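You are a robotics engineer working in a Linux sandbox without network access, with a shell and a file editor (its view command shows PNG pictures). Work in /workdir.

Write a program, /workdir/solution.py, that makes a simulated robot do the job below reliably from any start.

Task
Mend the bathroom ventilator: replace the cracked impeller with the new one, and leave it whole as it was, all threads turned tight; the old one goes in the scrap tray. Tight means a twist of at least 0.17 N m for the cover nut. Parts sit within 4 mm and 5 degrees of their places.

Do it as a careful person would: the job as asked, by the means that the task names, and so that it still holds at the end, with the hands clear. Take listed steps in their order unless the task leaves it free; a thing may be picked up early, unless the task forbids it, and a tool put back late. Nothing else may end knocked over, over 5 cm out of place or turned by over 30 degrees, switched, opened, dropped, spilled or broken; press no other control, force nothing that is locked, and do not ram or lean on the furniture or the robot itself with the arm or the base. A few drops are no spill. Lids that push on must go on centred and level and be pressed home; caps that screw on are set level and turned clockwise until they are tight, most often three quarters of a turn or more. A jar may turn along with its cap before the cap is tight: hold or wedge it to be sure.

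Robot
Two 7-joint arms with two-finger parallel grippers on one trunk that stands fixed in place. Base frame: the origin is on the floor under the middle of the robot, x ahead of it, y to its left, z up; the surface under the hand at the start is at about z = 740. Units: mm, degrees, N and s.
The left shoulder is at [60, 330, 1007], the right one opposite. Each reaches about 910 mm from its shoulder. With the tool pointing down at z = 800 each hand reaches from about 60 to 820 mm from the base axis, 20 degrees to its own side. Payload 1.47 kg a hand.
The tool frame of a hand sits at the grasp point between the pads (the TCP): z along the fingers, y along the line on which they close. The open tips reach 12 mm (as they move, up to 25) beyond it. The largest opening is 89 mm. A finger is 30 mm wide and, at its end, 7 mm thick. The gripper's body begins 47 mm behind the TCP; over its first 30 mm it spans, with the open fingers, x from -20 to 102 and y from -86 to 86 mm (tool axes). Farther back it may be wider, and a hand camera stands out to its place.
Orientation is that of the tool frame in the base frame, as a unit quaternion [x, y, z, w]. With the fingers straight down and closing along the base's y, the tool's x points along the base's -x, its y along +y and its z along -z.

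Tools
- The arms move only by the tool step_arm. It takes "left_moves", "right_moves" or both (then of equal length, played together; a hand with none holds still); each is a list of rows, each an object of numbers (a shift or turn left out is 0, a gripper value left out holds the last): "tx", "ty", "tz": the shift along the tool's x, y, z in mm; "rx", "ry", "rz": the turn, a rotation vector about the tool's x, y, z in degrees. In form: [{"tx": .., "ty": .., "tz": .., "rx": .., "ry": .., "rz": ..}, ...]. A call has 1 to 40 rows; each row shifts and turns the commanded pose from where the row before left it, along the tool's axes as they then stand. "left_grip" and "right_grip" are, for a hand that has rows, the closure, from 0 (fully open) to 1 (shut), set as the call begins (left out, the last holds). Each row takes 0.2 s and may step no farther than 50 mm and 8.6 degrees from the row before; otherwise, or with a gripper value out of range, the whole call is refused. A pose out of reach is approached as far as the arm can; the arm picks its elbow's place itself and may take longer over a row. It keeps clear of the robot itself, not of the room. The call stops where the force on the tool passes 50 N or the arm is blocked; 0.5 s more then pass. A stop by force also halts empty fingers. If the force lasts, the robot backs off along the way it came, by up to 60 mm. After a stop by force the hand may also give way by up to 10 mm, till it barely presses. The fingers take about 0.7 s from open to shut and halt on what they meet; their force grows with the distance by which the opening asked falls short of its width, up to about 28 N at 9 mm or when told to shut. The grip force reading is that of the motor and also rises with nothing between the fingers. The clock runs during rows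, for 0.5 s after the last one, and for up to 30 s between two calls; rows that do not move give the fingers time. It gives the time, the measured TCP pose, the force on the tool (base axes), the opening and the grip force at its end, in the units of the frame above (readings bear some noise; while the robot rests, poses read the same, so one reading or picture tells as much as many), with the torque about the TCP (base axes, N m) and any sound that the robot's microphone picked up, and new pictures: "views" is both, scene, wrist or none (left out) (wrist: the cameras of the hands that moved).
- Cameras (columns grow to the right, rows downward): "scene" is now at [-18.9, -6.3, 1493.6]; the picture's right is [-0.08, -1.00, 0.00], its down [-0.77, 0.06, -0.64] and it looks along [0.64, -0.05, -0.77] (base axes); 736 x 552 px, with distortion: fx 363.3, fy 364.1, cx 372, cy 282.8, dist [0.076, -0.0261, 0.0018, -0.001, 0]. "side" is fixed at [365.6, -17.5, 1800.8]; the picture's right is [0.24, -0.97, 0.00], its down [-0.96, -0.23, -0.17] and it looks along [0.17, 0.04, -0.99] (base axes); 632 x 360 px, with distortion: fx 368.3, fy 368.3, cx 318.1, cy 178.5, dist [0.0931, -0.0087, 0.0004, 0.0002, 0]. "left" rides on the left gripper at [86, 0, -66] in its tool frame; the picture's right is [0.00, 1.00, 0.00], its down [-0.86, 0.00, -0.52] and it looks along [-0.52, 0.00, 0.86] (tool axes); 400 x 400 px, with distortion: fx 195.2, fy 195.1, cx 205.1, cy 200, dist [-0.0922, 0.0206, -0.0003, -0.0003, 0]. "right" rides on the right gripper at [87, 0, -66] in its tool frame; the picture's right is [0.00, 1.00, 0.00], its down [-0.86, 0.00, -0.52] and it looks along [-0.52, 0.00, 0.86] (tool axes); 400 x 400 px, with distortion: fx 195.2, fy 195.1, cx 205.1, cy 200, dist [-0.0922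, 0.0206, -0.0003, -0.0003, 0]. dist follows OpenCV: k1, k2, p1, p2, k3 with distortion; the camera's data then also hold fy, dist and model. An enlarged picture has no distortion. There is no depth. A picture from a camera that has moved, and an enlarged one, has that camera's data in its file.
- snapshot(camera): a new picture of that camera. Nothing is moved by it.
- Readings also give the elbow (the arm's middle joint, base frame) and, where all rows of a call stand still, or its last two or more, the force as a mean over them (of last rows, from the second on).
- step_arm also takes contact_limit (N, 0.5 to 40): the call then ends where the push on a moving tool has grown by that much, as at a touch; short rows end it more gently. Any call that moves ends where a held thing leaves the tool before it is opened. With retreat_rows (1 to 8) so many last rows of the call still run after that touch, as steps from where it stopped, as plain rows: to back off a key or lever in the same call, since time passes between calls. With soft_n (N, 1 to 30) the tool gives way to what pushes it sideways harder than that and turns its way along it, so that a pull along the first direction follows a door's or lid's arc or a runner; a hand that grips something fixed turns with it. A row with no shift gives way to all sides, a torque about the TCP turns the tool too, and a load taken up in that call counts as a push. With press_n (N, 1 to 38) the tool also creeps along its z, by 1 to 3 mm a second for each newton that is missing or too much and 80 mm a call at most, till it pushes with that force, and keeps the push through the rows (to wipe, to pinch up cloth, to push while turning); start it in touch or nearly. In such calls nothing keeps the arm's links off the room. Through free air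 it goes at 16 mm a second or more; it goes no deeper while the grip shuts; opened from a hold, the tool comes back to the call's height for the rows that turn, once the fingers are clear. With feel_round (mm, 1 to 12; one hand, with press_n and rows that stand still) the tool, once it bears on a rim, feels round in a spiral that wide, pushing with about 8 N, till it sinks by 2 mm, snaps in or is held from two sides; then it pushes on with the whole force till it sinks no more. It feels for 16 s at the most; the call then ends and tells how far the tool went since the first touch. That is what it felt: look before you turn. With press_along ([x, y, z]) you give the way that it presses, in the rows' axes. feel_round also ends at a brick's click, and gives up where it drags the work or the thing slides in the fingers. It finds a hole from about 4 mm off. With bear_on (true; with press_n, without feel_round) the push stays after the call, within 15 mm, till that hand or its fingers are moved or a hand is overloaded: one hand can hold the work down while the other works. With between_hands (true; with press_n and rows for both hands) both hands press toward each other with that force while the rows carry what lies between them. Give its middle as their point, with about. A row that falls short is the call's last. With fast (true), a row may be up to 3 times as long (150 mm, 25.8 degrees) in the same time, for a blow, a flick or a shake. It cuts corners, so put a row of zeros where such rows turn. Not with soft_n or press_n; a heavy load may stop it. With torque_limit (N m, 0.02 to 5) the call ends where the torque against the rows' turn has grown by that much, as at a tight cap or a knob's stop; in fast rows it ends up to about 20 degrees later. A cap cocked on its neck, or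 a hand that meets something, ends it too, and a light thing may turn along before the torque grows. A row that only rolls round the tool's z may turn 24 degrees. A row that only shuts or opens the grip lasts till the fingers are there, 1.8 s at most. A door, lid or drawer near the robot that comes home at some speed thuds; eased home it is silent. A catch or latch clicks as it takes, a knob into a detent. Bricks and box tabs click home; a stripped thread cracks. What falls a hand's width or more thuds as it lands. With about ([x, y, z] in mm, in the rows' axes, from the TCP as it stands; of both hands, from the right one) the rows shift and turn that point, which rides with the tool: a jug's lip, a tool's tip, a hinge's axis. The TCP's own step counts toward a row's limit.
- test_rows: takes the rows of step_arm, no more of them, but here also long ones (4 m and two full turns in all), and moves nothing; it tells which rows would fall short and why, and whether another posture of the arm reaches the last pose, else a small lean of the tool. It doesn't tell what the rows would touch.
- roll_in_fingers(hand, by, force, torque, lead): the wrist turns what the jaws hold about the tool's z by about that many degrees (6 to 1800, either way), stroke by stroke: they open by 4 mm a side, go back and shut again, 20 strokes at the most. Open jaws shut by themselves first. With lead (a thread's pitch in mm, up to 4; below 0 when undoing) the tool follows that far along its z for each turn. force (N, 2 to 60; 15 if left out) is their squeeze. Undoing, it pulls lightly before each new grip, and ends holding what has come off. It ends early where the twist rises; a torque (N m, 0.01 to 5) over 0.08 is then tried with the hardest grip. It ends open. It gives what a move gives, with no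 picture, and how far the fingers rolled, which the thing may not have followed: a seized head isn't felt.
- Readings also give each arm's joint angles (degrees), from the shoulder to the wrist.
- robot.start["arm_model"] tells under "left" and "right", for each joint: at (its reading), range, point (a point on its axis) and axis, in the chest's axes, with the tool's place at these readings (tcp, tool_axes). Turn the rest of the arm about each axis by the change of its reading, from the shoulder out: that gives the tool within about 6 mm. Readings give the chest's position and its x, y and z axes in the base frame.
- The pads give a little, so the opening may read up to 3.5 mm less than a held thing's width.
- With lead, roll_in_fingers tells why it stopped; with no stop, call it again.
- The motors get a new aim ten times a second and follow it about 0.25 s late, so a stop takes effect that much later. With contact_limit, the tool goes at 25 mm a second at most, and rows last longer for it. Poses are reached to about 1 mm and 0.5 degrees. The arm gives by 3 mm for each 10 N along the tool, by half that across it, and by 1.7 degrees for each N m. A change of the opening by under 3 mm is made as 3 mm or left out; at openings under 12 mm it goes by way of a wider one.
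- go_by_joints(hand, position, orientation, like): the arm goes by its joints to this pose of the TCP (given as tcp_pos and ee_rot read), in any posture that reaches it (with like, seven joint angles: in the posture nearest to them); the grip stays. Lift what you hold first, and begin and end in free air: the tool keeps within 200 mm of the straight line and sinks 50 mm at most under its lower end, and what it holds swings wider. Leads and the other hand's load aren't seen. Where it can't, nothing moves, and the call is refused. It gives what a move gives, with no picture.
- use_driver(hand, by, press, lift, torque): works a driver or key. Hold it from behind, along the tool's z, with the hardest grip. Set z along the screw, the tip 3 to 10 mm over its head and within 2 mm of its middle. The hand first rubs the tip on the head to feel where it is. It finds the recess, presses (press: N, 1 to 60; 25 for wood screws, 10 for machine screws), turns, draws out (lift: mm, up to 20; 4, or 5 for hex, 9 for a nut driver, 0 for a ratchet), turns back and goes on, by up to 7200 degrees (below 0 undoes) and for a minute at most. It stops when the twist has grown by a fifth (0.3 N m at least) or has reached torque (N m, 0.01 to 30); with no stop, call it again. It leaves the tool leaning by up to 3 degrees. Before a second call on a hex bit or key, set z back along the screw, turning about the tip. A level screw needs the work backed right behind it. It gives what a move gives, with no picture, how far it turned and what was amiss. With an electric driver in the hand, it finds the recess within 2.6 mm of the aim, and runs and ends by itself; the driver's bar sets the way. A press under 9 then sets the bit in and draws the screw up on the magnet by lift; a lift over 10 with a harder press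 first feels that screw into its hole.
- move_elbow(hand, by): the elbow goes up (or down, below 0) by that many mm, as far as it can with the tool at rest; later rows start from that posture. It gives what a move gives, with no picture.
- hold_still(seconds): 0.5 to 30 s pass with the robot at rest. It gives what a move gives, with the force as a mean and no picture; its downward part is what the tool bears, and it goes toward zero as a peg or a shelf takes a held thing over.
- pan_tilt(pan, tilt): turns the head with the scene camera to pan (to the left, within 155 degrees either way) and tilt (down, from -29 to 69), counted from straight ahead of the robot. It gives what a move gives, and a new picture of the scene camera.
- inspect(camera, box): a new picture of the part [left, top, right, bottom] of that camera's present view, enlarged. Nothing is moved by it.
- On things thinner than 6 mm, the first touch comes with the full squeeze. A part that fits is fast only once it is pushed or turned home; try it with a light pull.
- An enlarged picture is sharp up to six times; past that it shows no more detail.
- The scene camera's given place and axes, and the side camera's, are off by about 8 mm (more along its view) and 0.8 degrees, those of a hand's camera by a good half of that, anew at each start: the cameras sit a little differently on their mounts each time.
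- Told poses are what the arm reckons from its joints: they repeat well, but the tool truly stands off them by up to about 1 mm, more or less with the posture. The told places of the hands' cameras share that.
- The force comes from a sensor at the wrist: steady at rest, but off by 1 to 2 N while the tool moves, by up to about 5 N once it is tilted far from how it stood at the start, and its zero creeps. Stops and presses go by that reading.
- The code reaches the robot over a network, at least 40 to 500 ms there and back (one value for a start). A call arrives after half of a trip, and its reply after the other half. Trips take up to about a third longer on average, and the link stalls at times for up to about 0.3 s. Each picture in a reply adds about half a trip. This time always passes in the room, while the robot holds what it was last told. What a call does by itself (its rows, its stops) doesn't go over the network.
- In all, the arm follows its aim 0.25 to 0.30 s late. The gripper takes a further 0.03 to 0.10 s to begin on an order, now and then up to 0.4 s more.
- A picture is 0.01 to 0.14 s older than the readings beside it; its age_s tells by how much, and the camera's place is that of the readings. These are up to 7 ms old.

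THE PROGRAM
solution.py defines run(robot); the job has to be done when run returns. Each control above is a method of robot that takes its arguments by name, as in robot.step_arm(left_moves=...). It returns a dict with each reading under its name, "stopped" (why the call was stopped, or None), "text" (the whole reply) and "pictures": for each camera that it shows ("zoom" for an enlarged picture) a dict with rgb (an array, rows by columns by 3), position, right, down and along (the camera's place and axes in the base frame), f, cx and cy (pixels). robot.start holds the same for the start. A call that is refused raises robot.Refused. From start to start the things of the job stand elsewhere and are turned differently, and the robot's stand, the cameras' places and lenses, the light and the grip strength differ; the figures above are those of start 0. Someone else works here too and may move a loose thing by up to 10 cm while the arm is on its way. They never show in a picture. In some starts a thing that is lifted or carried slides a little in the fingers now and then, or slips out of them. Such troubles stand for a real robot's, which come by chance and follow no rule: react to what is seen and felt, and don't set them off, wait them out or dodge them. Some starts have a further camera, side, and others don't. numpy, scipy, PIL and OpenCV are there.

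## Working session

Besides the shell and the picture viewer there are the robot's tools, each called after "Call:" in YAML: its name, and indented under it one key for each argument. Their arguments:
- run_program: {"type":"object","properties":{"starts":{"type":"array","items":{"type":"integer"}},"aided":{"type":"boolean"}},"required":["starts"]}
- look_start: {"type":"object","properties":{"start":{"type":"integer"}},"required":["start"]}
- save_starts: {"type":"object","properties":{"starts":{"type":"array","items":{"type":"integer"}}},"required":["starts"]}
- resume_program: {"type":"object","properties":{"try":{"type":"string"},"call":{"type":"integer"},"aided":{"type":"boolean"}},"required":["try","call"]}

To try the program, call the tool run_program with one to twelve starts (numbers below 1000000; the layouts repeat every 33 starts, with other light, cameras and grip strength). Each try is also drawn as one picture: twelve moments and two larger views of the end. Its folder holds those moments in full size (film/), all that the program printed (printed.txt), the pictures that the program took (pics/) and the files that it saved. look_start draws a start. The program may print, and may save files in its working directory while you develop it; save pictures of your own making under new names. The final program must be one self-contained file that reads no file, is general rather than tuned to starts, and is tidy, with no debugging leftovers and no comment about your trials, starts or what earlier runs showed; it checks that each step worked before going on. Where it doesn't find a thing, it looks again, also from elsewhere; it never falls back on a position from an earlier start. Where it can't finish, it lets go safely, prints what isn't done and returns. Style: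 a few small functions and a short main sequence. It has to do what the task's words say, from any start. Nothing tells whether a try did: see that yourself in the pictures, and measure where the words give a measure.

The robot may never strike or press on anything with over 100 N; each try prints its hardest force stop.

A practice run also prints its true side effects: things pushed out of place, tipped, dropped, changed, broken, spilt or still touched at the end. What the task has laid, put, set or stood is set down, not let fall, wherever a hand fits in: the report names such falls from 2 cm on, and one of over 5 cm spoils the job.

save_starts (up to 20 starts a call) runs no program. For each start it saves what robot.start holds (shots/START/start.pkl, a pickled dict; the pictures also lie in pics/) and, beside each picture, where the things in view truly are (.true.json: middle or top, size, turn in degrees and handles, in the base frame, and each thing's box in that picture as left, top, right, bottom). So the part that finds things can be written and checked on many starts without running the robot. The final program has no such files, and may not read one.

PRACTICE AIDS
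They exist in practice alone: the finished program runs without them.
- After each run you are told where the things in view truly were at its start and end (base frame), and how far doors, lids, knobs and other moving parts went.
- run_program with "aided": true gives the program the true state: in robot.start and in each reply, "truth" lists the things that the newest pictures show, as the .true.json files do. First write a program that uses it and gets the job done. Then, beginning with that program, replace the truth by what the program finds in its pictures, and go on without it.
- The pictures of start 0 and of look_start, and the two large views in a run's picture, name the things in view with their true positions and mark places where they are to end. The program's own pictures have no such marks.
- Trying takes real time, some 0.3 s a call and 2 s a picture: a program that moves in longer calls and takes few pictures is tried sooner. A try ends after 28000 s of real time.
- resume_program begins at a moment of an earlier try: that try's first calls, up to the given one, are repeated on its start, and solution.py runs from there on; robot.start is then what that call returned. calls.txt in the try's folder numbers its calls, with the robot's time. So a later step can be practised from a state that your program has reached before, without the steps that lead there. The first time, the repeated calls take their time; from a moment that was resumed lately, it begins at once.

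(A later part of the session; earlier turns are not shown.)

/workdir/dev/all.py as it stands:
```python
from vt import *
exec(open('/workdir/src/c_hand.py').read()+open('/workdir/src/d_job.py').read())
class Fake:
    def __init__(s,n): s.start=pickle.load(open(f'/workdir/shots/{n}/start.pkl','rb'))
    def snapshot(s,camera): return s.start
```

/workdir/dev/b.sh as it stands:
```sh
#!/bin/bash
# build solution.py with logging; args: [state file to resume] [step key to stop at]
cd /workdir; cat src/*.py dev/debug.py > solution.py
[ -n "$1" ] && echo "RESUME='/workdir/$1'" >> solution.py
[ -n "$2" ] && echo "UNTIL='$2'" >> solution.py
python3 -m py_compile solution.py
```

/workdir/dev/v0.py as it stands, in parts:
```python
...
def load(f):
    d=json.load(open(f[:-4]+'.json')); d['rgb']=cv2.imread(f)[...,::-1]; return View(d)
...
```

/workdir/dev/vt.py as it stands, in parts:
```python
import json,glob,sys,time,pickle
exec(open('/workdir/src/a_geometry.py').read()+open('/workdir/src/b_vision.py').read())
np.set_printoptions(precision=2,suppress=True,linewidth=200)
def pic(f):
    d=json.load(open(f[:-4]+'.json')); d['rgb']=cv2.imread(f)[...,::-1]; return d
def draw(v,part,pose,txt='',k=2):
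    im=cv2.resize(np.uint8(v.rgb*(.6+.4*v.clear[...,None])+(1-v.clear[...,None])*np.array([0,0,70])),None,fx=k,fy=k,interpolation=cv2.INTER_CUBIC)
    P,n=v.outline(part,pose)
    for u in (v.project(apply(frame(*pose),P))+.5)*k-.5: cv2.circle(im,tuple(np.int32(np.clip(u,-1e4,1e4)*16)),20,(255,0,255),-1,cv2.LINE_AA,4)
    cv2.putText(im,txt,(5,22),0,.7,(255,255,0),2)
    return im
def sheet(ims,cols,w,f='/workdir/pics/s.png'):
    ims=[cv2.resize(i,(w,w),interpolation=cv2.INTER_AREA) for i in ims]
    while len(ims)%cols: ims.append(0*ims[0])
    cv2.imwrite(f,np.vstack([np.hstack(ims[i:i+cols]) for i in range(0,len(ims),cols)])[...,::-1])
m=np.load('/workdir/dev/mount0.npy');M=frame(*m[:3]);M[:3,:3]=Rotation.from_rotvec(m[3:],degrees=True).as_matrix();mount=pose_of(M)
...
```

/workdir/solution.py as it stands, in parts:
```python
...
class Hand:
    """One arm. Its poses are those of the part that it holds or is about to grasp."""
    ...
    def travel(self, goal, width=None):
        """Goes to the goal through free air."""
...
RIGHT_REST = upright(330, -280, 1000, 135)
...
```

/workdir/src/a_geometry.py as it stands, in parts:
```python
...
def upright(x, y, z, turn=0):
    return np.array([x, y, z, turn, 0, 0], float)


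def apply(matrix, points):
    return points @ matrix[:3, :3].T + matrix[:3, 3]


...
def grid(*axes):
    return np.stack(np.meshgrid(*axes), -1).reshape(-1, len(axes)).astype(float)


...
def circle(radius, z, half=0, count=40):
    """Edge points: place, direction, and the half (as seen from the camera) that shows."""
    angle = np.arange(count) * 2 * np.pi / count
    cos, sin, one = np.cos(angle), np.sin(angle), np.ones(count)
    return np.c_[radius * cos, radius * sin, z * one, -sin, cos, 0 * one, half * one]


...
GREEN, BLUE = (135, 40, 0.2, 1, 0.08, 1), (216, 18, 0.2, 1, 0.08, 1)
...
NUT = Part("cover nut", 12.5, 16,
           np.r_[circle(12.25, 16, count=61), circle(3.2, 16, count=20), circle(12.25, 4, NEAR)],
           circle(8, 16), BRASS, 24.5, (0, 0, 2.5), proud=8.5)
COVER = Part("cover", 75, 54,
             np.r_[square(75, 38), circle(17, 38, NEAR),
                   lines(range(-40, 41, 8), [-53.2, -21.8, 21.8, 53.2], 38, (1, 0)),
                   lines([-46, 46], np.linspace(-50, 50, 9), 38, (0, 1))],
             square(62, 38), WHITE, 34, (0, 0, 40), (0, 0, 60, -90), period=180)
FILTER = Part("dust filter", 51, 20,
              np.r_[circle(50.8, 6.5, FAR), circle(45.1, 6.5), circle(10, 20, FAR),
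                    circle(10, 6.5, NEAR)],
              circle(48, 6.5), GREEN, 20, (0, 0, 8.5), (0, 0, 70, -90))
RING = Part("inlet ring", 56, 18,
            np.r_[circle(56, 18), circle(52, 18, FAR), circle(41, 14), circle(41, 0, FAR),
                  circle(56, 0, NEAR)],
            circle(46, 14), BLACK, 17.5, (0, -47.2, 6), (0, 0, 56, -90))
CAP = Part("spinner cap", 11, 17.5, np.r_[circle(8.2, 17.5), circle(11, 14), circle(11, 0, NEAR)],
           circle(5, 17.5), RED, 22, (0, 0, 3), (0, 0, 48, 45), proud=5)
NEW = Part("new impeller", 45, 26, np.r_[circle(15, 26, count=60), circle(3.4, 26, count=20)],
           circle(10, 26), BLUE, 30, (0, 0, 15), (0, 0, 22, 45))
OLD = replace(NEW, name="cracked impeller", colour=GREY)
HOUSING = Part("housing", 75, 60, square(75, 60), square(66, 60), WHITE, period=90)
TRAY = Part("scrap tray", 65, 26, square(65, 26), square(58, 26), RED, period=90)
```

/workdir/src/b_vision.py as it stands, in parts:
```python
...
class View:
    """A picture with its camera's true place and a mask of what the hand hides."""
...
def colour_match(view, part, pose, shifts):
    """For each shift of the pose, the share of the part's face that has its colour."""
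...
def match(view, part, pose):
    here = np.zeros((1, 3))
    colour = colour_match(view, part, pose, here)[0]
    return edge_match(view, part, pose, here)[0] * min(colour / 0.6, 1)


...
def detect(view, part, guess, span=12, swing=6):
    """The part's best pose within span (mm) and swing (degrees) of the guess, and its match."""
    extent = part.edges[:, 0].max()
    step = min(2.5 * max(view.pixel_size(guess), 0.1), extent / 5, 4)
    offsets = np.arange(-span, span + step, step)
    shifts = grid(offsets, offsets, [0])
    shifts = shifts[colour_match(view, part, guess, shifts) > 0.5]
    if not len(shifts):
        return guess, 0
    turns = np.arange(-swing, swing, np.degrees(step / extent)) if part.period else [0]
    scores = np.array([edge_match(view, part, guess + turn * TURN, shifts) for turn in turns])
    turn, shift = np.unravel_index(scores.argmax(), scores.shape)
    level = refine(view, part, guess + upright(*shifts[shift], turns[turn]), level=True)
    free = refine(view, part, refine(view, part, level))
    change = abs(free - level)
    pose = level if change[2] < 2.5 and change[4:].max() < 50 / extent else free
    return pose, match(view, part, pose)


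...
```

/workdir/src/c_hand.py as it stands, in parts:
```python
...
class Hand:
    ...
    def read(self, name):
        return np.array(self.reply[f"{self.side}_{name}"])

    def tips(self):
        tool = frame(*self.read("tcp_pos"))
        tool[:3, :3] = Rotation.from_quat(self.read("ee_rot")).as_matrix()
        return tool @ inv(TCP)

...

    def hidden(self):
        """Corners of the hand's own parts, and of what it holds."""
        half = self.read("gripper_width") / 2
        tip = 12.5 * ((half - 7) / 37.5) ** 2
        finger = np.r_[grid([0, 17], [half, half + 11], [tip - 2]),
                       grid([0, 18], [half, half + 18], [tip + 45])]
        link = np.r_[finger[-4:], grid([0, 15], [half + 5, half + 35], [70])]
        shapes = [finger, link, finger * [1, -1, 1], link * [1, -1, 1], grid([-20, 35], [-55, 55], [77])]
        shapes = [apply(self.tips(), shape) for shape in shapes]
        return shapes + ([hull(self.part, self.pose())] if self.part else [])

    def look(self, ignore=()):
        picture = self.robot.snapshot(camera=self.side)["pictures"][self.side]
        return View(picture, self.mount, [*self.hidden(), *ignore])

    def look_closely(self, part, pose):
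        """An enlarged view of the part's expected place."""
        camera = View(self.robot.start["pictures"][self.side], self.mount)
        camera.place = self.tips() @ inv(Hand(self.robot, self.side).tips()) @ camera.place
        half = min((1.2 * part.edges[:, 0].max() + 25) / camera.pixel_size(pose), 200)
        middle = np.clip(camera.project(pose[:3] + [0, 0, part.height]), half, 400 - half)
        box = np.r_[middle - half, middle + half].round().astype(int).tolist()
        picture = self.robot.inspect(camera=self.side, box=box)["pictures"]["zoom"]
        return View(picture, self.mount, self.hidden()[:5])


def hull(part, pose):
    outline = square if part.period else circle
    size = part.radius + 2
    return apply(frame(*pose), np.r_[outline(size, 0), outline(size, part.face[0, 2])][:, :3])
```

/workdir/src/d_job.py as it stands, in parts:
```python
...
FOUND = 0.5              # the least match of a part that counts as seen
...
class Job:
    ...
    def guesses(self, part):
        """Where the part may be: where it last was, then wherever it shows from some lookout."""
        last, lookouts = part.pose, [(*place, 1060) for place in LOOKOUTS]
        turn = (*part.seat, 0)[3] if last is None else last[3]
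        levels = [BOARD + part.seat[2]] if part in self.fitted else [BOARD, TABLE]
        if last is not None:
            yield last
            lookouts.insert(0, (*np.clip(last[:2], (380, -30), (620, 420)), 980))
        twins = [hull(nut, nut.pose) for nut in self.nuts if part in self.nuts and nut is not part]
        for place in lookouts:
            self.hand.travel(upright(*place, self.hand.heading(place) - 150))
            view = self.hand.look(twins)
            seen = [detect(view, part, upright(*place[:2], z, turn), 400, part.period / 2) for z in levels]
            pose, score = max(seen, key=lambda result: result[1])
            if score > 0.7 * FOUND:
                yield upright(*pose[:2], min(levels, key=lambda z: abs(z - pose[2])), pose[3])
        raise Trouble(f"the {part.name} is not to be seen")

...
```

View /workdir/pics/s.png

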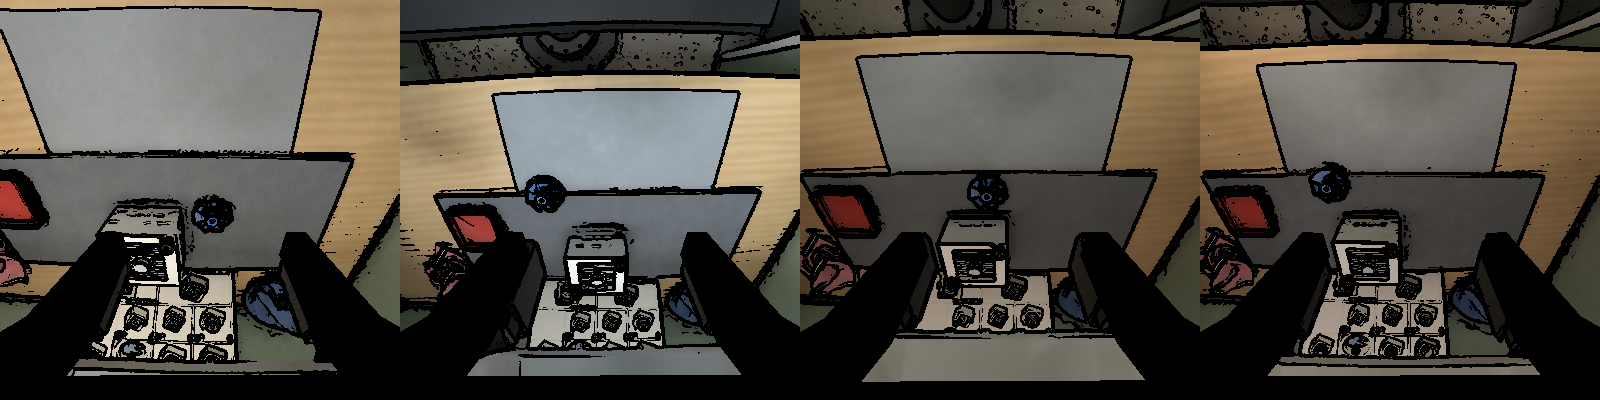

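```bash
cd /workdir && cat > dev/ed.py <<'E'
def sub(f,a,b,n=1):
    f='/workdir/src/'+{'a':'a_geometry','b':'b_vision','c':'c_hand','d':'d_job'}[f]+'.py' if len(f)==1 else f
    s=open(f).read(); assert s.count(a)>=1,('missing',a[:60]); assert n==0 or s.count(a)==n,('many',s.count(a),a[:60]); open(f,'w').write(s.replace(a,b))
E
cd dev && python3 - <<'E'
from ed import *
sub('c','''    def hidden(self):
        """Corners of the hand's own parts, and of what it holds."""''','''    def hidden(self, rear=-16):
        """Corners of the fingers (from x = rear on), their links and the palm."""''')
sub('c','grid([0, 17]','grid([rear, 17]');sub('c','grid([0, 18]','grid([rear, 18]');sub('c','grid([0, 15], [half + 5','grid([rear, 15], [half')
sub('c','grid([-20, 35], [-55, 55], [77])','grid([-20, 41], [-55, 55], [76])')
sub('c','''        shapes = [apply(self.tips(), shape) for shape in shapes]
        return shapes + ([hull(self.part, self.pose())] if self.part else [])
''','''        return [apply(self.tips(), shape) for shape in shapes]
''')
sub('c','''        return View(picture, self.mount, [*self.hidden(), *ignore])''','''        held = [hull(self.part, self.pose())] if self.part else []
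        return View(picture, self.mount, [*self.hidden(), *held, *ignore])''')
sub('c','self.hidden()[:5]','self.hidden(rear=6)')
sub('b','''    change = abs(free - level)
    pose = level if change[2] < 2.5 and change[4:].max() < 50 / extent else free
''','''    change = abs(free - level)
    plainly_off = (change[2] > 2.5 or change[4:].max() > 50 / extent) and change[2] < 25
    pose = free if plainly_off and match(view, part, free) > match(view, part, level) else level
''')
sub('b','''    shifts = shifts[colour_match(view, part, guess, shifts) > 0.5]
''','''    colour = colour_match(view, part, guess, shifts)
    shifts, colour = shifts[colour > 0.5], colour[colour > 0.5]
''')
sub('b','shifts) for turn in turns])\n','shifts) for turn in turns]) * colour\n')
sub('a','''           circle(10, 26), BLUE''','''           np.r_[circle(10, 26), circle(28, 7)], BLUE''')
sub('d','''            view = self.hand.look(twins)
            seen = [detect(view, part, upright(*place[:2], z, turn), 400, part.period / 2) for z in levels]
            pose, score = max(seen, key=lambda result: result[1])
            if score > 0.7 * FOUND:
                yield''','''            for span in (400, 150):
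                view, (x, y) = self.hand.look(twins), self.hand.aim[:2]
                seen = [detect(view, part, upright(x, y, z, turn), span, part.period / 2) for z in levels]
                pose, score = max(seen, key=lambda result: result[1])
                if score < 0.7 * FOUND:
                    break
                yield''')
E
./b.sh
```

```text
(no output)
```

Call:
run_program:
  starts: [14]
  aided: true

```text
start 14: the program ran to its end; ended at 442 s after 237 calls; force stops 0; side effects: none; picture: runs/015_start14/film.png
truly, at the start (base frame, mm): new impeller middle [477.0, 88.0, 762.0], turned 172.0 degrees; inlet ring middle [645.0, 140.0, 814.0], turned -90.0 degrees; dust filter middle [645.0, 140.0, 829.0], turned -90.0 degrees; louvred cover middle [645.0, 140.0, 836.0], turned -90.0 degrees; cover nut middle [586.0, 199.0, 855.0], turned -90.0 degrees; cover nut middle [704.0, 81.0, 855.0], turned -90.0 degrees; scrap top [538.0, -115.0, 753.0], turned 95.0 degrees; letter box lock of flat 5 middle [412.0, -460.0, 1115.0], turned to 0.0 degrees (shut 0.0, open 90.0); letter box door of flat 6 middle [242.0, -446.0, 1132.0], turned to 0.0 degrees (shut 0.0, open 88.0); letter flap of flat 6 middle [242.0, -446.0, 1165.0], turned to -0.0 degrees (shut 0.0, open 80.0); letter flap of flat 8 middle [242.0, -446.0, 1040.0], turned to -0.0 degrees (shut 0.0, open 80.0); letter box door of flat 5 middle [512.0, -446.0, 1132.0], turned to 0.0 degrees (shut 0.0, open 88.0); letter box lock of flat 7 middle [412.0, -460.0, 990.0], turned to 0.0 degrees (shut 0.0, open 90.0); letter flap of flat 5 middle [512.0, -446.0, 1165.0], turned to -0.0 degrees (shut 0.0, open 80.0); letter box door of flat 8 middle [242.0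, -446.0, 1007.0], turned to 0.0 degrees (shut 0.0, open 88.0); letter flap of flat 7 middle [512.0, -446.0, 1040.0], turned to -0.0 degrees (shut 0.0, open 80.0)
truly, at the end (base frame, mm): new impeller middle [477.0, 88.0, 762.0], turned 172.0 degrees; inlet ring middle [347.0, 332.0, 749.0], turned -90.0 degrees; dust filter middle [369.0, 190.0, 750.0], turned -90.0 degrees; louvred cover middle [550.0, 331.0, 776.0], turned -90.0 degrees; spinner cap middle [381.0, 97.0, 748.0], turned -89.0 degrees; cover nut middle [726.0, 332.0, 757.0], turned 80.0 degrees; cover nut middle [661.0, 333.0, 757.0], turned 75.0 degrees; cracked impeller middle [361.0, 499.0, 753.0], turned -90.0 degrees; scrap top [538.0, -115.0, 753.0], turned 95.0 degrees; letter box door of flat 8 middle [242.0, -446.0, 1007.0], turned to 0.0 degrees (shut 0.0, open 88.0); letter flap of flat 8 middle [242.0, -446.0, 1040.0], turned to -0.0 degrees (shut 0.0, open 80.0); letter box lock of flat 7 middle [412.0, -460.0, 990.0], turned to 0.0 degrees (shut 0.0, open 90.0); letter box door of flat 6 middle [242.0, -446.0, 1132.0], turned to 0.0 degrees (shut 0.0, open 88.0); letter box lock of flat 5 middle [412.0, -460.0, 1115.0], turned to 0.0 degrees (shut 0.0, open 90.0); letter flap of flat 6 middle [242.0, -446.0, 1165.0], turned to -0.0 degrees (shut 0.0, open 80.0); letter box door of flat 7 middle [512.0, -446.0, 1007.0], turned to 0.0 degrees (shut 0.0, open 88.0)
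truly, parts that move: letter box lock of flat 5 turns from 0 (shut) to 90 (open) degrees: 0 at the start, 0 to 0 on the way, 0 at the end; letter box door of flat 6 turns from 0 (shut) to 88 (open) degrees: 0 at the start, 0 to 0 on the way, 0 at the end; letter flap of flat 6 turns from 0 (shut) to 80 (open) degrees: -0 at the start, -0 to -0 on the way, -0 at the end; letter flap of flat 8 turns from 0 (shut) to 80 (open) degrees: -0 at the start, -0 to -0 on the way, -0 at the end; letter box door of flat 5 turns from 0 (shut) to 88 (open) degrees: 0 at the start, 0 to 0 on the way, 0 at the end; letter box lock of flat 7 turns from 0 (shut) to 90 (open) degrees: 0 at the start, 0 to 0 on the way, 0 at the end; letter flap of flat 5 turns from 0 (shut) to 80 (open) degrees: -0 at the start, -0 to -0 on the way, -0 at the end; letter box door of flat 8 turns from 0 (shut) to 88 (open) degrees: 0 at the start, 0 to 0 on the way, 0 at the end
scrap: the left hand did not get to [ 540. -117.  785.]
scrap: the left hand did not get to [ 539. -117.  785.]
scrap: the left hand did not get to [ 539. -117.  784.]
scrap: the left hand did not get to [ 539. -117.  784.]
stand_clear: the cracked impeller found no flat ground
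not done: scrap cracked impeller
not done: put on new impeller
not done: put on spinner cap
not done: press home spinner cap
not done: put on inlet ring
not done: put on dust filter
not done: put on cover
not done: put on near cover nut
not done: tighten near cover nut
not done: put on far cover nut
not done: tighten far cover nut
```

```bash
cd /workdir; L=runs/015_start14/log.txt; grep -v '^M' $L | sed 's/-\?0\.0 /0 /g; s/ tilt 0 yaw [-0-9.]*//; s/ [0-9.]*s$//' | cut -c1-170 | head -62; grep -n '^X' -B4 $L | head -6 | cut -c1-300; tail -n 12 $L | cut -c1-200
```

```text
S 0 survey [] real 0
D 3 cover 0.89 645.0 139.8 809.0 -89.5 0 0 |d 85.0 19.8 0 0.5 0 0 |free -1.1 -0.3 1.8 -0.1 0.3 -0.4 |true 645 140 836 err 0 -0.2 0
D 5 cover 0.79 645.3 140.9 809.0 -89.7 0 0 |d 0.2 1.0 0 -0.2 0 0 |free 0.6 -0.1 1.6 0 0.4 0.3 |true 645 140 836 err 0.3 0.9 0
D 7 cover 0.86 645.5 141.0 809.0 -89.6 0 0 |d 0.3 0.1 0 0 0 0 |free 0 -0.7 1.7 0 0.5 0.1 |true 645 140 836 err 0.5 1.0 0
D 9 cover 0.81 645.4 141.0 809.0 -89.7 0 0 |d 0.1 0.2 0 0 0 0 |free 0.1 -0.6 1.8 0.1 0.3 0.2 |true 645 140 836 err 0.4 1.0 0
D 11 cover 0.91 644.5 140.3 809.0 -89.7 0 0 |d -0.8 -0.6 0 0 0 0 |free -0.1 -0.1 2.0 0 -0.3 -0.1 |true 645 140 836 err -0.5 0.3 0
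D 13 cover 0.89 645.1 139.0 809.0 -89.6 0 0 |d -0.1 -1.9 0 0.1 0 0 |free 0.2 0.6 1.5 0 -0.1 -0.3 |true 645 140 836 err 0.1 -1.0 0
C 0.12 -2.09 1.11 0.37 0.05 -0.25 645.20 140.11 809.00 -89.98 0.00 0.00
S 13 take_off ['near cover nut'] real 31
D 17 cover 0.88 645.3 140.1 809.0 -90 0 0 |d 0.1 -0.1 0 0 0 0 |free 0.1 0 0.4 0 -0.1 0 |true 645 140 836 err 0.3 0.1 0
D 19 near cover nut 0.63 585.6 198.7 847.0 0 0 0 |d -0.7 -0.4 0 0 0 0 |free -0.6 0.1 -0.9 0 -0.4 0.7 |true 586 199 855 err -0.4 -0.3 0
D 23 cover 0.79 645.4 140.5 809.0 -89.9 0 0 |d 0.1 0.4 0 0 0 0 |free -0.2 0.1 0.1 -0.1 0.1 -0.1 |true 645 140 836 err 0.4 0.5 0
D 27 cover 0.79 645.3 140.6 809.0 -89.9 0 0 |d -0.1 0.1 0 0.1 0 0 |free -0.1 0 0 -0.1 0.1 0 |true 645 140 836 err 0.3 0.6 0
D 31 cover 0.79 645.5 140.9 809.0 -89.9 0 0 |d 0.1 0.4 0 0 0 0 |free -0.1 0 -0.1 0 0.1 -0.1 |true 645 140 836 err 0.5 0.9 0
D 35 cover 0.78 645.2 140.8 809.0 -89.8 0 0 |d -0.2 -0.1 0 0 0 0 |free 0 0 0 0 0.1 0 |true 645 140 836 err 0.2 0.8 0
D 39 cover 0.76 644.9 141.1 809.0 -89.5 0 0 |d -0.3 0.3 0 0.3 0 0 |free -0.2 0.1 0 -0.1 0.1 -0.1 |true 644 141 836 err 0.9 0.1 0
D 43 cover 0.77 644.2 141.2 809.0 -89.6 0 0 |d -0.8 0.1 0 -0.1 0 0 |free 0.1 -0.1 -0.2 0 0.1 0 |true 644 141 836 err 0.2 0.2 0
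D 47 cover 0.75 644.4 141.4 809.0 -89.7 0 0 |d 0.3 0.3 0 -0.1 0 0 |free -0.1 0 0.1 0 0 0 |true 644 141 836 err 0.4 0.4 0
D 52 cover 0.74 643.7 141.5 809.0 -89.5 0 0 |d -0.7 0.1 0 0.2 0 0 |free 0 0 0 0 0.1 0 |true 643 141 836 err 0.7 0.5 0
D 59 near cover nut 0.71 723.0 332.0 783.7 0.3 0 0.1 |d -1.7 -0.4 0 0 0 0 |free -1.7 0.2 -1.3 0 -0.5 0.5 |true 723 332 792 err 0 0 -0.3
S 63 take_off ['far cover nut'] real 213
D 67 cover 0.93 643.5 141.1 809.0 -89.5 0 0 |d -0.3 -0.4 0 0 0 0 |free 0.1 0 0.3 -0.1 -0.2 0 |true 643 141 836 err 0.5 0.1 0
D 70 far cover nut 0.65 702.7 82.5 847.0 0 0 0 |d -0.3 -0.1 0 0 0 0 |free -0.9 0.4 -1.2 0 -0.6 1.5 |true 703 83 855 err -0.3 -0.5 0
D 74 cover 0.87 643.0 142.0 809.0 -89.5 0 0 |d -0.5 0.9 0 0 0 0 |free 0 -0.2 -0.1 0 0.3 -0.1 |true 643 141 836 err 0 1.0 0
D 78 cover 0.85 643.2 142.0 809.0 -89.5 0 0 |d 0.2 0 0 0 0 0 |free 0 -0.2 0 0 0.3 -0.1 |true 643 141 836 err 0.2 1.0 0
D 82 cover 0.85 643.3 141.7 809.0 -89.5 0 0 |d 0.1 -0.3 0 0.1 0 0 |free 0 -0.1 -0.3 0 0.2 -0.1 |true 643 141 836 err 0.3 0.7 0
D 86 cover 0.86 643.0 141.6 809.0 -89.7 0 0 |d -0.2 -0.2 0 -0.2 0 0 |free 0 -0.1 0 0 0.2 -0.2 |true 643 141 836 err 0 0.6 0
D 90 cover 0.84 641.9 141.0 809.0 -90.5 0 0 |d -1.1 -0.6 0 -0.8 0 0 |free 0 -0.2 -0.2 0 0.3 -0.1 |true 642 140 836 err -0.1 1.0 0
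D 94 cover 0.85 641.9 140.8 809.0 -90.4 0 0 |d 0 -0.2 0 0.1 0 0 |free 0 -0.1 -0.1 0 0.2 -0.1 |true 642 140 836 err -0.1 0.8 0
D 98 cover 0.85 641.8 140.8 809.0 -90.4 0 0 |d -0.1 0.1 0 0 0 0 |free 0 -0.1 -0.1 0 0.2 -0.1 |true 642 140 836 err -0.2 0.8 0
D 103 cover 0.86 641.0 140 809.0 -90.9 0 0 |d -0.8 -0.8 0 -0.5 0 0 |free 0 -0.1 -0.1 0 0.2 -0.1 |true 641 139 836 err 0 1.0 0
D 110 far cover nut 0.71 658.9 332.8 784.3 0 0.1 -0.2 |d -1.7 -0.7 0 0 0 0 |free -2.6 0.2 -1.7 0 -1.8 0.7 |true 659 333 792 err -0.1 -0.2 0.3
S 114 take_off ['cover'] real 390
D 118 cover 0.96 641.4 139.9 809.0 -90.9 0 0 |d 0.4 -0.1 0 0 0 0 |free 0 0 0.1 0 0.1 0.2 |true 641 139 836 err 0.4 0.9 0
D 120 cover 0.93 641.0 139.9 809.0 -90.8 0 0 |d -0.5 0 0 0.1 0 0 |free 0 -0.1 0.1 0 0.1 0.2 |true 641 139 836 err 0 0.9 0
D 127 cover 0.88 546.8 331.0 784.2 -89.8 0 0 |d -1.0 0.3 0 0.2 0 0 |free 0 0 0 0 0 -0.1 |true 547 330 811 err -0.2 1.0 0.2
S 131 take_off ['dust filter'] real 424
D 135 housing 0.96 641.7 140.1 749.0 -0.8 0 0 |d 0.3 0.2 0 0.1 0 0 |free -0.2 -0.1 0 0 -0.3 -0.2 |true 641 133 807 err 0.7 7.1 -28.0
D 137 dust filter 0.87 641.1 140.1 819.0 -90.8 0 0 |d -0.6 0 0 0 0 0 |free 0 -0.1 0.2 0 0 0.1 |true 641 140 829 err 0.1 0.1 0
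D 144 dust filter 0.77 370.2 189.1 783.9 -90.1 0 0.2 |d -0.5 -0.7 0 0 0 0 |free 0.1 -0.1 -0.1 0 0.3 0.4 |true 370 189 794 err 0.1 0.1 -0.1
S 148 take_off ['inlet ring'] real 457
D 152 housing 0.97 641.2 140 749.0 -0.8 0 0 |d -0.5 -0.1 0 -0.1 0 0 |free -0.1 -0.1 -0.2 0 -0.1 -0.2 |true 641 133 807 err 0.2 7.0 -28.0
D 154 inlet ring 0.84 641.0 139.9 805.0 -90.8 0 0 |d -0.2 -0.1 0 0 0 0 |free 0.1 0.1 -0.2 0 0.2 0.1 |true 641 139 814 err 0 0.9 0
D 161 inlet ring 0.79 348.6 334.4 783.4 -90 0.2 0 |d 0.8 0.5 0 0 0 0 |free -0.8 -0.5 0.6 0 0.1 0.2 |true 348 333 793 err 0.6 1.4 -0.6
S 165 take_off ['spinner cap'] real 490
D 169 housing 0.95 641.3 139.5 749.0 -0.8 0 0 |d 0.1 -0.5 0 0 0 0 |free -0.1 0.1 -0.2 0 -0.2 0.2 |true 641 133 807 err 0.3 6.5 -28.0
D 171 spinner cap 0.85 641.4 139.1 797.0 44.2 0 0 |d 0.2 -0.4 0 0 0 0 |free 0.3 0.3 0.8 0 0 0 |true 641 139 806 err 0.4 0.1 -0.3
D 185 spinner cap 0.72 380.2 95.9 784.7 44.7 0 -0.1 |d -0.5 -0.8 0 0 0 0 |free -0.8 -0.8 -1.5 0 1.0 0.1 |true 380 97 793 err 0.2 -1.1 0.5
S 189 scrap ['cracked impeller'] real 572
D 191 scrap tray 0.93 537.2 -120 741.4 4.5 0 -2.6 |d -22.8 -240 -7.6 4.5 0 -2.6 |free -0.1 0.1 0.1 0 -0.2 0.1 
D 191 scrap tray 0.93 537.1 -118.4 740 4.8 0 0 |d -22.9 -238.4 0 4.8 0 0 |free 0 -1.6 1.2 -0.3 -0.1 -2.6 
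D 193 housing 0.95 641.1 140.6 749.0 -0.6 0 0 |d -0.2 1.1 0 0.2 0 0 |free -0.1 0.1 -0.1 0 -0.2 0.1 |true 641 134 807 err 0.1 6.6 -28.0
D 195 cracked impeller 0.77 641.3 139.9 771.0 44.4 0 0 |d 0.3 -0.6 0 0 0 0 |free 0.2 0.3 0.6 0 0 0.1 |true 641 141 784 err 0.3 -1.1 0
D 202 scrap tray 0.95 539.9 -117.2 746.3 3.6 3.8 -3.8 |d 2.7 1.2 6.3 -1.2 3.8 -3.8 |free 0 0 0 0 0.1 0.1 |true 538 -115 762 err 0.9 -1.4 -2.7
X 204 the left hand did not get to [ 540. -117.  785.]
D 207 scrap tray 0.95 538.9 -117.2 745.5 4.6 -0.1 -8.4 |d -0.9 0 -0.8 1.0 -3.9 -4.6 |free 0 0 0 0 0 0 |true 538 -115 762 err 0.8 -0.3 -3.6
X 209 the left hand did not get to [ 539. -117.  785.]
D 212 scrap tray 0.96 539.2 -117.0 745.1 4.6 0.2 -7.3 |d 0.3 0.2 -0.5 0 0.3 1.1 |free 0 0 0 0 0 0 |true 538 -115 762 err 1.1 -0.3 -4.0
X 214 the left hand did not get to [ 539. -117.  784.]
D 217 scrap tray 0.96 539.1 -116.8 745.1 4.5 0.2 -7.3 |d -0.1 0.2 0 -0.1 0 0 |free 0 0 -0.3 0.1 0.2 0 |true 538 -115 762 err 0.9 -0.2 -4.0
X 219 the left hand did not get to [ 539. -117.  784.]
S 219 stand_clear [] real 633
205-M 201 384 l sight/travel @ 471.3 -56.4 899.9 -43.1 0.3 -0.0 |e -0.2 0.4 0.9 0.2 |F 0.3 0.3 -0.2 |T -0.03 |w 30.1  
206-D 202 scrap tray 0.95 539.9 -117.2 746.3 3.6 3.8 -3.8 |d 2.7 1.2 6.3 -1.2 3.8 -3.8 |free -0.0 -0.0 0.0 -0.0 0.1 0.1 |true 538 -115 762 tilt 0 yaw 95.0 err 0.9 -1.4 -2.7 0.1s
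207-M 203 385 l set_down/travel @ 504.3 -86.3 892.0 -43.3 -0.1 -0.1 |e -35.6 30.9 106.7 -0.1 |F 0.0 0.3 -0.7 |T -0.02 |w 30.1  ['left hand out of reach, approached as far as the arm can: row 2 (row 2: joint 1 at its end (1 is at the shoulder); short by 17.0 mm and 0.0 degrees)']
208-M 204 386 l set_down/travel @ 506.6 -86.3 888.8 -43.2 -0.1 -0.1 |e -33.3 30.9 103.5 0.0 |F -0.1 0.3 -0.3 |T -0.01 |w 30.1  ['left hand out of reach, approached as far as the arm can: row 1 (row 1: joint 1 at its end (1 is at the shoulder); short by 26.0 mm and 0.0 degrees)']
209:X 204 the left hand did not get to [ 540. -117.  785.]
--
X 226 the cracked impeller found no flat ground
M 227 422 l free_place/travel @ 432.1 290.7 1088.9 -160.7 0.1 -0.1 |e 1.1 0.2 -1.1 0.4 |F 0.3 0.4 -0.7 |T -0.02 |w 30.1  
M 229 429 l set_down/travel @ 362.5 498.8 782.3 44.8 -0.0 -0.1 |e 1.5 0.2 -1.7 -0.2 |F 0.2 -0.1 -0.8 |T -0.03 |w 30.1  
D 230 cracked impeller 0.19 345.8 481.0 783.2 44.8 -14.0 -1.5 |d -16.7 -17.7 0.9 0.0 -13.9 -1.4 |free 1.1 -3.0 3.5 0.0 -5.9 -6.6 |true 362 499 781 tilt 0 yaw -90.0 err -14.2 -15.5 14.8 0.1s
M 231 430 l set_down/check_hold @ 360.6 499.0 784.0 44.8 0.1 -0.1 |e -0.5 0.4 0.0 -0.2 |F 0.4 0.3 -0.6 |T -0.02 |w 30.1  
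M 232 433 l set_down/lower @ 361.8 498.5 754.9 45.3 0.1 -0.0 |e 0.8 -0.1 25.9 0.3 |F 0.3 0.5 0.2 |T -0.02 |w 30.1 in row 12 (left hand): the force on the tool changed by as much as  
M 233 434 l set_down/release @ 361.8 498.5 754.9 45.3 0.1 -0.0 |e 0.0 0.0 0.0 0.0 |F 0.5 0.2 -0.2 |T -0.02 |w 46.1  
M 234 436 l set_down/release @ 361.2 498.4 805.0 45.3 0.1 -0.0 |e -0.6 -0.1 0.1 0.0 |F 0.3 0.3 -0.3 |T -0.03 |w 46.1  
M 235 437 l stand_clear/release @ 361.2 498.5 804.9 45.3 0.1 -0.0 |e -0.6 0.0 0.0 0.0 |F 0.5 0.2 -0.3 |T -0.03 |w 61.9  
M 236 438 l stand_clear/release @ 361.2 498.1 845.0 45.3 0.1 -0.0 |e -0.6 -0.4 0.1 0.0 |F 0.4 0.1 -0.6 |T -0.02 |w 61.9  
M 237 442 l stand_clear/travel @ 420.1 249.5 1060.3 -90.2 -0.2 -0.1 |e 0.1 -0.5 0.3 -0.2 |F 0.7 0.1 -0.4 |T -0.02 |w 61.9  
END real 696
```

```bash
cd /workdir && cat > dev/l.sh <<'E'
#!/bin/bash
# l.sh run from to [kinds] [cols]
cd /workdir; awk -v a=$2 -v b=$3 -v k="^[${4:-MDSX}]" '$1~k && $2>=a && $2<=b' runs/$1_*/log.txt | sed -E 's/(^| )-?0\.0( |$)/ 0 /g; s/(^| )-?0\.0( |$)/ 0 /g; s/ tilt 0 yaw/ yaw/; s/ [0-9.]*s$//; s/in row ([0-9]+) \((left|right) hand\): the/r\1/; s/on the tool changed by as much as//' | cut -c1-${5:-190}
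E
chmod +x dev/l.sh; dev/l.sh 015 44 57 M; dev/l.sh 015 174 183 M; dev/l.sh 015 222 226; python3 - <<'E'
import pickle
s=pickle.load(open('/workdir/shots/14/start.pkl','rb'));m=s['arm_model']['left']
for k,v in m.items(): print(k,v)
E
cat > dev/ov.py <<'E'
# ov.py run call call ... : overlays of logged detections
from all import *
PARTS={p.name:p for p in (NUT,COVER,FILTER,RING,CAP,NEW,OLD,HOUSING,TRAY)}
def case(run,n):
    d=glob.glob(f'/workdir/runs/{int(run):03d}_*')[0]
    place,clear,name,guess,a,k,pose,truth=pickle.load(open(f'{d}/d{int(n):03d}.pkl','rb'))
    v=View(pic(glob.glob(f'{d}/pics/{int(n):03d}_*.png')[0]),np.zeros(6));v.place=place;v.clear=clear
    return v,PARTS[name.replace('near ','').replace('far ','')],guess,a,k,pose,truth
if __name__=='__main__':
    ims=[]
    for n in sys.argv[2:]:
        v,part,guess,a,k,pose,truth=case(sys.argv[1],n);ims.append(draw(v,part,pose,n))
    sheet(ims,min(len(ims),4),400)
E
cd dev; python3 ov.py 15 202 223 230 52
```

```text
M 44 90 l unscrew/strokes @ 583.7 200.1 851.5 -169.1 0.2 -0.4 |e -0.4 0.7 0.2 -0.1 |F -0.1 0 -0.3 |T -0.02 |w 36.7  
M 45 94 l pick_up/unscrew @ 584.2 200.3 852.4 141.5 -0.1 -0.1 |e 0.1 0.9 0.2 0.5 |F -0.4 2.1 0.3 |T 0.00 |w 23.9  
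M 46 97 l unscrew/strokes @ 584.6 199.0 852.3 -169.0 0 0.2 |e 0.5 -0.4 0.1 0 |F -0.2 0.3 -0.1 |T -0.01 |w 36.7  
M 48 99 l unscrew/strokes @ 584.9 200.4 851.9 -168.7 0 -0.3 |e 0.4 0.6 -0.3 0.2 |F 0.1 0.3 -0.3 |T -0.02 |w 36.7  
M 49 102 l pick_up/unscrew @ 584.7 199.5 852.7 141.1 -0.3 -0.1 |e 0.3 -0.2 -0.3 0.1 |F 2.7 -1.3 -0.4 |T -0.03 |w 24.8  
M 50 103 l pick_up/unscrew @ 584.2 199.6 852.7 141.0 -0.2 -0.1 |e -0.2 -0.2 -6.3 0 |F -1.2 -0.2 0 |T 0.02 |w 24.8 r3 force  w 
M 51 107 l unscrew/strokes @ 584.7 199.4 853.1 -169.3 0 0.3 |e 0.3 -0.3 0.1 -0.4 |F -0.1 -0.2 -0.1 |T -0.02 |w 36.4  
M 53 108 l unscrew/strokes @ 583.7 200.0 852.9 -168.4 -0.1 -0.3 |e 0.1 0.3 -0.1 0.5 |F -0.1 0.1 -0.3 |T -0.01 |w 36.4  
M 54 112 l pick_up/unscrew @ 583.5 200.0 852.9 141.1 0 0 |e -0.1 0.3 -0.1 0 |F 0.5 0 -0.3 |T -0.01 |w 24.5  
M 55 113 l pick_up/unscrew @ 583.4 200.3 859.2 140.8 0 0 |e -0.2 0.6 0.2 -0.2 |F -0.2 0 -0.6 |T -0.01 |w 24.5  
M 56 115 l pick_up/lift @ 583.6 200.3 884.2 141.0 0 0 |e 0 0.6 0.2 -0.1 |F -0.2 0 -0.7 |T -0.01 |w 24.5  
M 57 116 l pick_up/lift @ 583.8 199.4 884.0 140.8 0 0 |e 0.2 -0.3 0 -0.2 |F -0.2 0 -0.8 |T -0.01 |w 24.5  
M 174 328 l pick_up/grasp @ 641.2 139.4 797.1 44.3 -0.2 0.2 |e -0.3 0.3 0.1 0.1 |F -3.1 1.0 1.2 |T -0.01 |w 22.0  
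M 175 331 r pull_off/travel @ 526.1 26.2 889.4 134.0 0.3 -38.0 |e -0.6 0.1 0.4 -0.2 |F -0.5 0.2 0.1 |T -0.03 |w 0  
M 176 333 r pick_up/pull_off @ 597.0 96.3 823.7 134.2 -0.4 -38.0 |e 0.3 0.1 -0.3 0 |F 0.2 0.4 -0.1 |T 0.00 |w 0  
M 177 335 r pull_off/lower @ 596.8 95.9 811.9 134.5 0.2 -37.9 |e 0.1 -0.3 8.9 0.4 |F 0 -0.4 0.9 |T 0.04 |w 0 r7 force   
M 178 336 r pick_up/pull_off @ 605.2 103.9 810.7 134.4 -0.1 -38.6 |e 8.5 8.1 -1.1 -0.1 |F -3.9 -3.9 13.7 |T 0.07 |w 0  
M 179 340 l pick_up/pull_off @ 641.6 139.5 832.0 44.3 -0.3 0 |e 0.2 0.4 0 0.1 |F 0.1 0.3 -0.1 |T -0.03 |w 22.0  ['heard: pop']
M 180 341 r pick_up/pull_off @ 608.1 107.0 825.8 134.4 0.2 -38.2 |e 11.4 11.1 -21.0 -0.1 |F -0.1 -0.2 0.4 |T 0.03 |w 0  
M 181 345 r pick_up/pull_off @ 330.0 -279.1 1000.7 135.0 0.1 -0.2 |e 0 0.9 0.7 0 |F -0.4 -0.4 -0.3 |T -0.01 |w 0  
M 182 346 l pick_up/lift @ 641.8 140.3 856.4 44.3 -0.3 0.1 |e 0.4 1.3 -0.6 0.1 |F 0 0 -0.4 |T -0.03 |w 22.0  
M 183 348 l pick_up/lift @ 641.7 138.6 884.0 44.3 0.1 -0.1 |e 0.2 -0.5 0 0.1 |F 0.2 0.1 -0.2 |T -0.03 |w 22.0  
M 222 411 l set_down/travel @ 363.9 498.1 783.6 44.8 0 0 |e 0.8 -0.5 -0.4 -0.2 |F 0.4 0.4 -0.8 |T -0.01 |w 30.1  
D 223 cracked impeller 0.43 364.6 498.2 771.4 44.8 -1.8 -0.4 |d 0.7 0.1 -12.2 0 -1.8 -0.4 |free -0.7 -0.3 -2.2 0 2.1 0.4 |true 364 498 782 yaw -90.0 err 0.9 0.5 2.3
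M 224 412 l set_down/check_hold @ 362.5 499.2 784.0 45.3 0 0 |e -0.6 0.6 0 0.3 |F 0.4 0.3 -0.8 |T -0.02 |w 30.1  
M 225 415 l set_down/lower @ 363.5 498.2 755.0 44.7 0 0.1 |e 0.4 -0.3 26.0 -0.3 |F 0.5 0.3 -0.2 |T 0.00 |w 30.1 r12 force   
M 226 416 l take_off/set_down @ 363.0 498.2 815.7 44.7 0 0 |e -0.5 0 0.7 0 |F 0.3 0.4 -0.7 |T -0.02 |w 30.1  
X 226 the cracked impeller found no flat ground
at [80.71, -51.64, -41.59, 122.12, -31.89, 99.52, -133.95]
range [[-175.0, 175.0], [-116.0, 118.0], [-175.0, 175.0], [-3.0, 181.0], [-175.0, 175.0], [-95.0, 178.0], [-175.0, 175.0]]
point [[60.0, 330.0, 0.0], [60.0, 330.0, 0.0], [22.9, 556.7, 181.8], [61.3, 538.3, 212.6], [317.8, 331.9, 334.6], [317.8, 331.9, 334.6], [370.8, 277.2, 237.7]]
axis [[0.0, 0.0, -1.0], [0.9869, 0.1614, 0.0], [0.1265, -0.7738, -0.6206], [0.6716, 0.5273, -0.5205], [-0.6855, 0.7087, -0.1666], [0.7187, 0.6953, 0.0004], [-0.0012, 0.0007, 1.0]]
slides [False, False, False, False, False, False, False]
tcp [371.0, 277.1, 87.9]
tool_axes [[-1.0, -0.0018, -0.0012], [-0.0018, 1.0, -0.0007], [0.0012, -0.0007, -1.0]]Traceback (most recent call last):
  File "/workdir/dev/ov.py", line 12, in <module>
    v,part,guess,a,k,pose,truth=case(sys.argv[1],n);ims.append(draw(v,part,pose,n))
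                                ~~~~^^^^^^^^^^^^^^^
  File "/workdir/dev/ov.py", line 7, in case
    v=View(pic(glob.glob(f'{d}/pics/{int(n):03d}_*.png')[0]),np.zeros(6));v.place=place;v.clear=clear
               ~~~~~~~~~~~~~~~~~~~~~~~~~~~~~~~~~~~~~~~~~^^^
IndexError: list index out of range
```

View /workdir/pics/s.png

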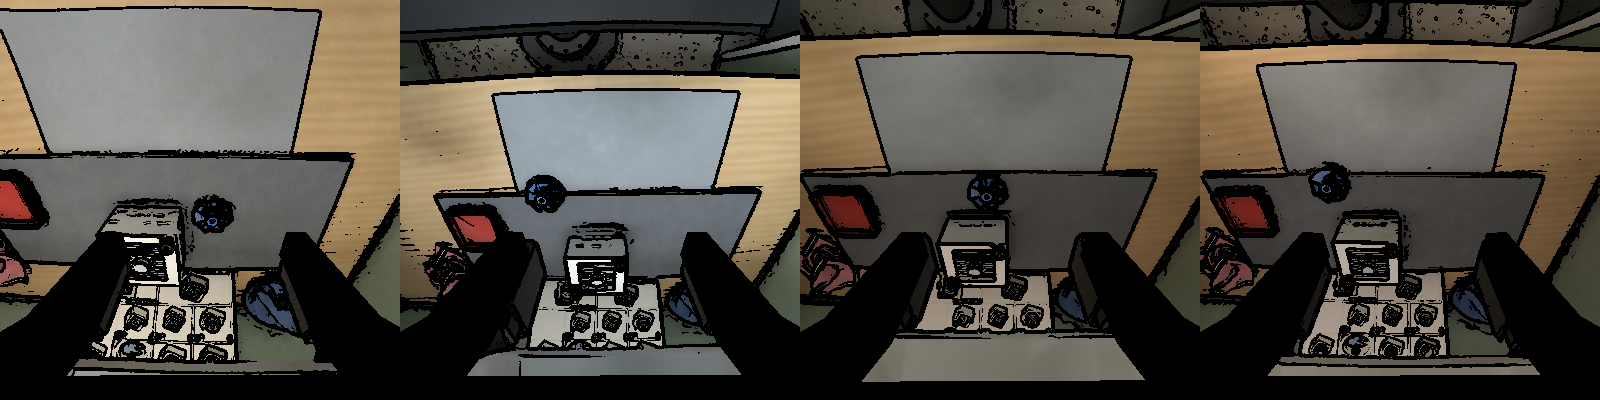

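```bash
cd /workdir && ls runs/015_start14/pics/*.png | xargs -n1 basename | tail -n 12 | tr '\n' ' '; ls runs/015_start14/d*.pkl | tail -n 9 | xargs -n1 basename | tr '\n' ' '; sed -n '200,204p' runs/015_start14/calls.txt; ls runs/015_start14/film
```

```text
220_zoom.png 227_left.png 229_left.png 231_zoom.png 238_left.png 244_left.png 249_left.png 254_left.png 259_left.png 261_zoom.png 266_left.png 269_zoom.png d191.pkl d193.pkl d195.pkl d202.pkl d207.pkl d212.pkl d217.pkl d223.pkl d230.pkl 200 380.6 s step_arm
201 383.5 s step_arm
202 383.7 s snapshot
203 385.1 s step_arm
204 386.0 s step_arm
00_0s.png
01_32s.png
02_51s.png
03_81s.png
04_111s.png
05_134s.png
06_167s.png
07_201s.png
08_250s.png
09_311s.png
10_364s.png
11_442s.png
```

View /workdir/runs/015_start14/film.png

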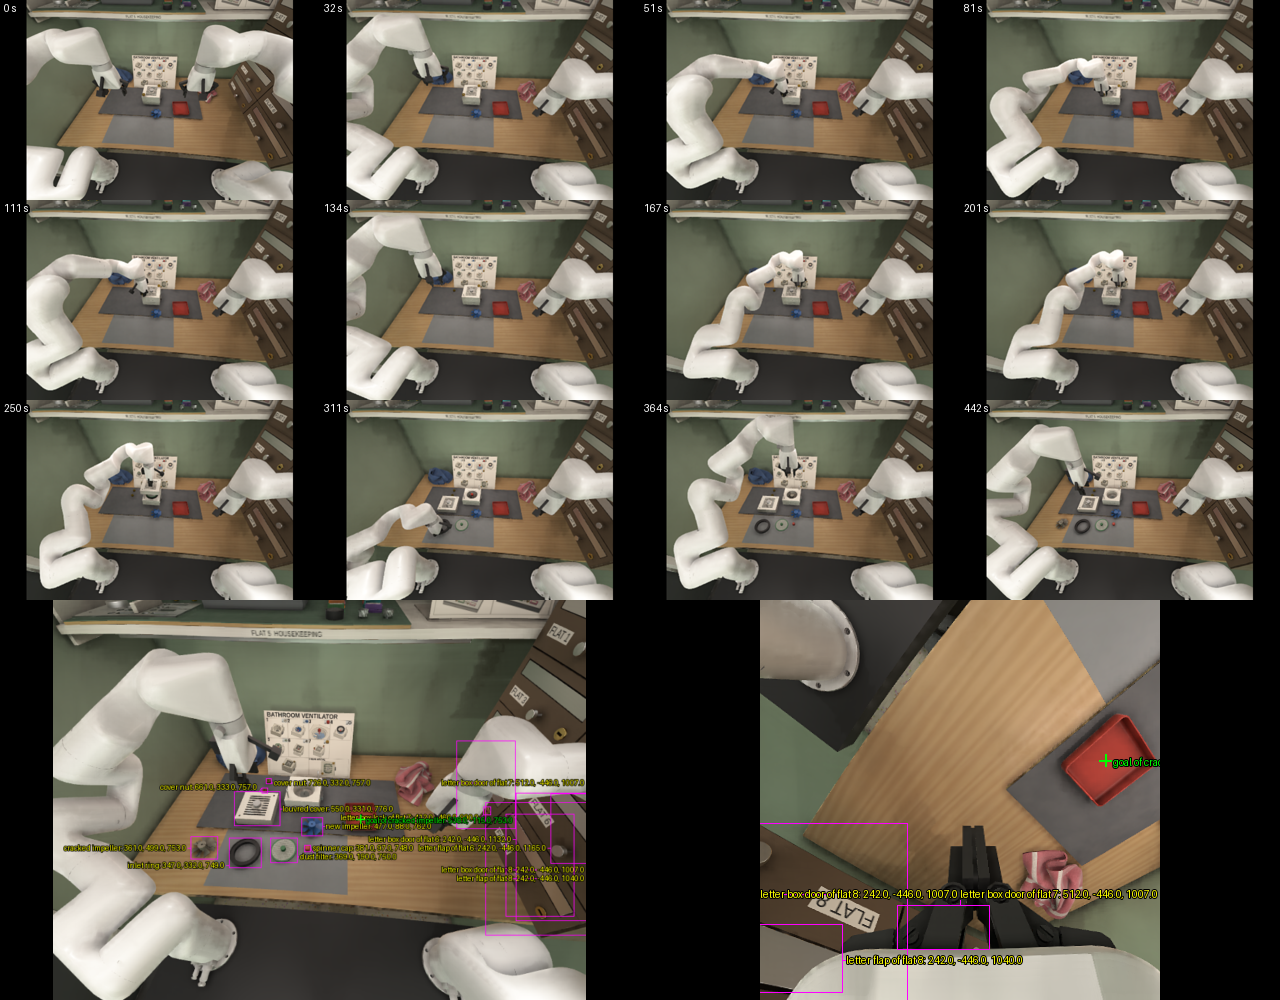

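```bash
cd /workdir && cat > dev/e12.py <<'E'
def run(robot):
    H,G=Hand(robot,'left'),Hand(robot,'right')
    def show(h,t): print(t,h.reply['clock'],h.read('joint angles').round().astype(int),h.read('elbow').round().astype(int))
    for h in (H,G):
        show(h,'start');h.reply=robot.move_elbow(hand=h.side,by=200);show(h,'elbow')
    G.travel(RIGHT_REST);show(G,'rest')
    for p in [(560,120,1060,-170),(645,140,900,-60),(435,290,1090,-160),(704,81,885,-20),(723,332,885,0),(435,290,1090,-160),(330,340,885,-90),(645,140,900,45),(380,97,885,45),(560,120,1060,-170),(540,-117,885,-43),(540,-117,810,-43)]:
        H.travel(upright(*p));show(H,p[:2])
E
cat src/*.py dev/e12.py > solution.py
```

```text
(no output)
```

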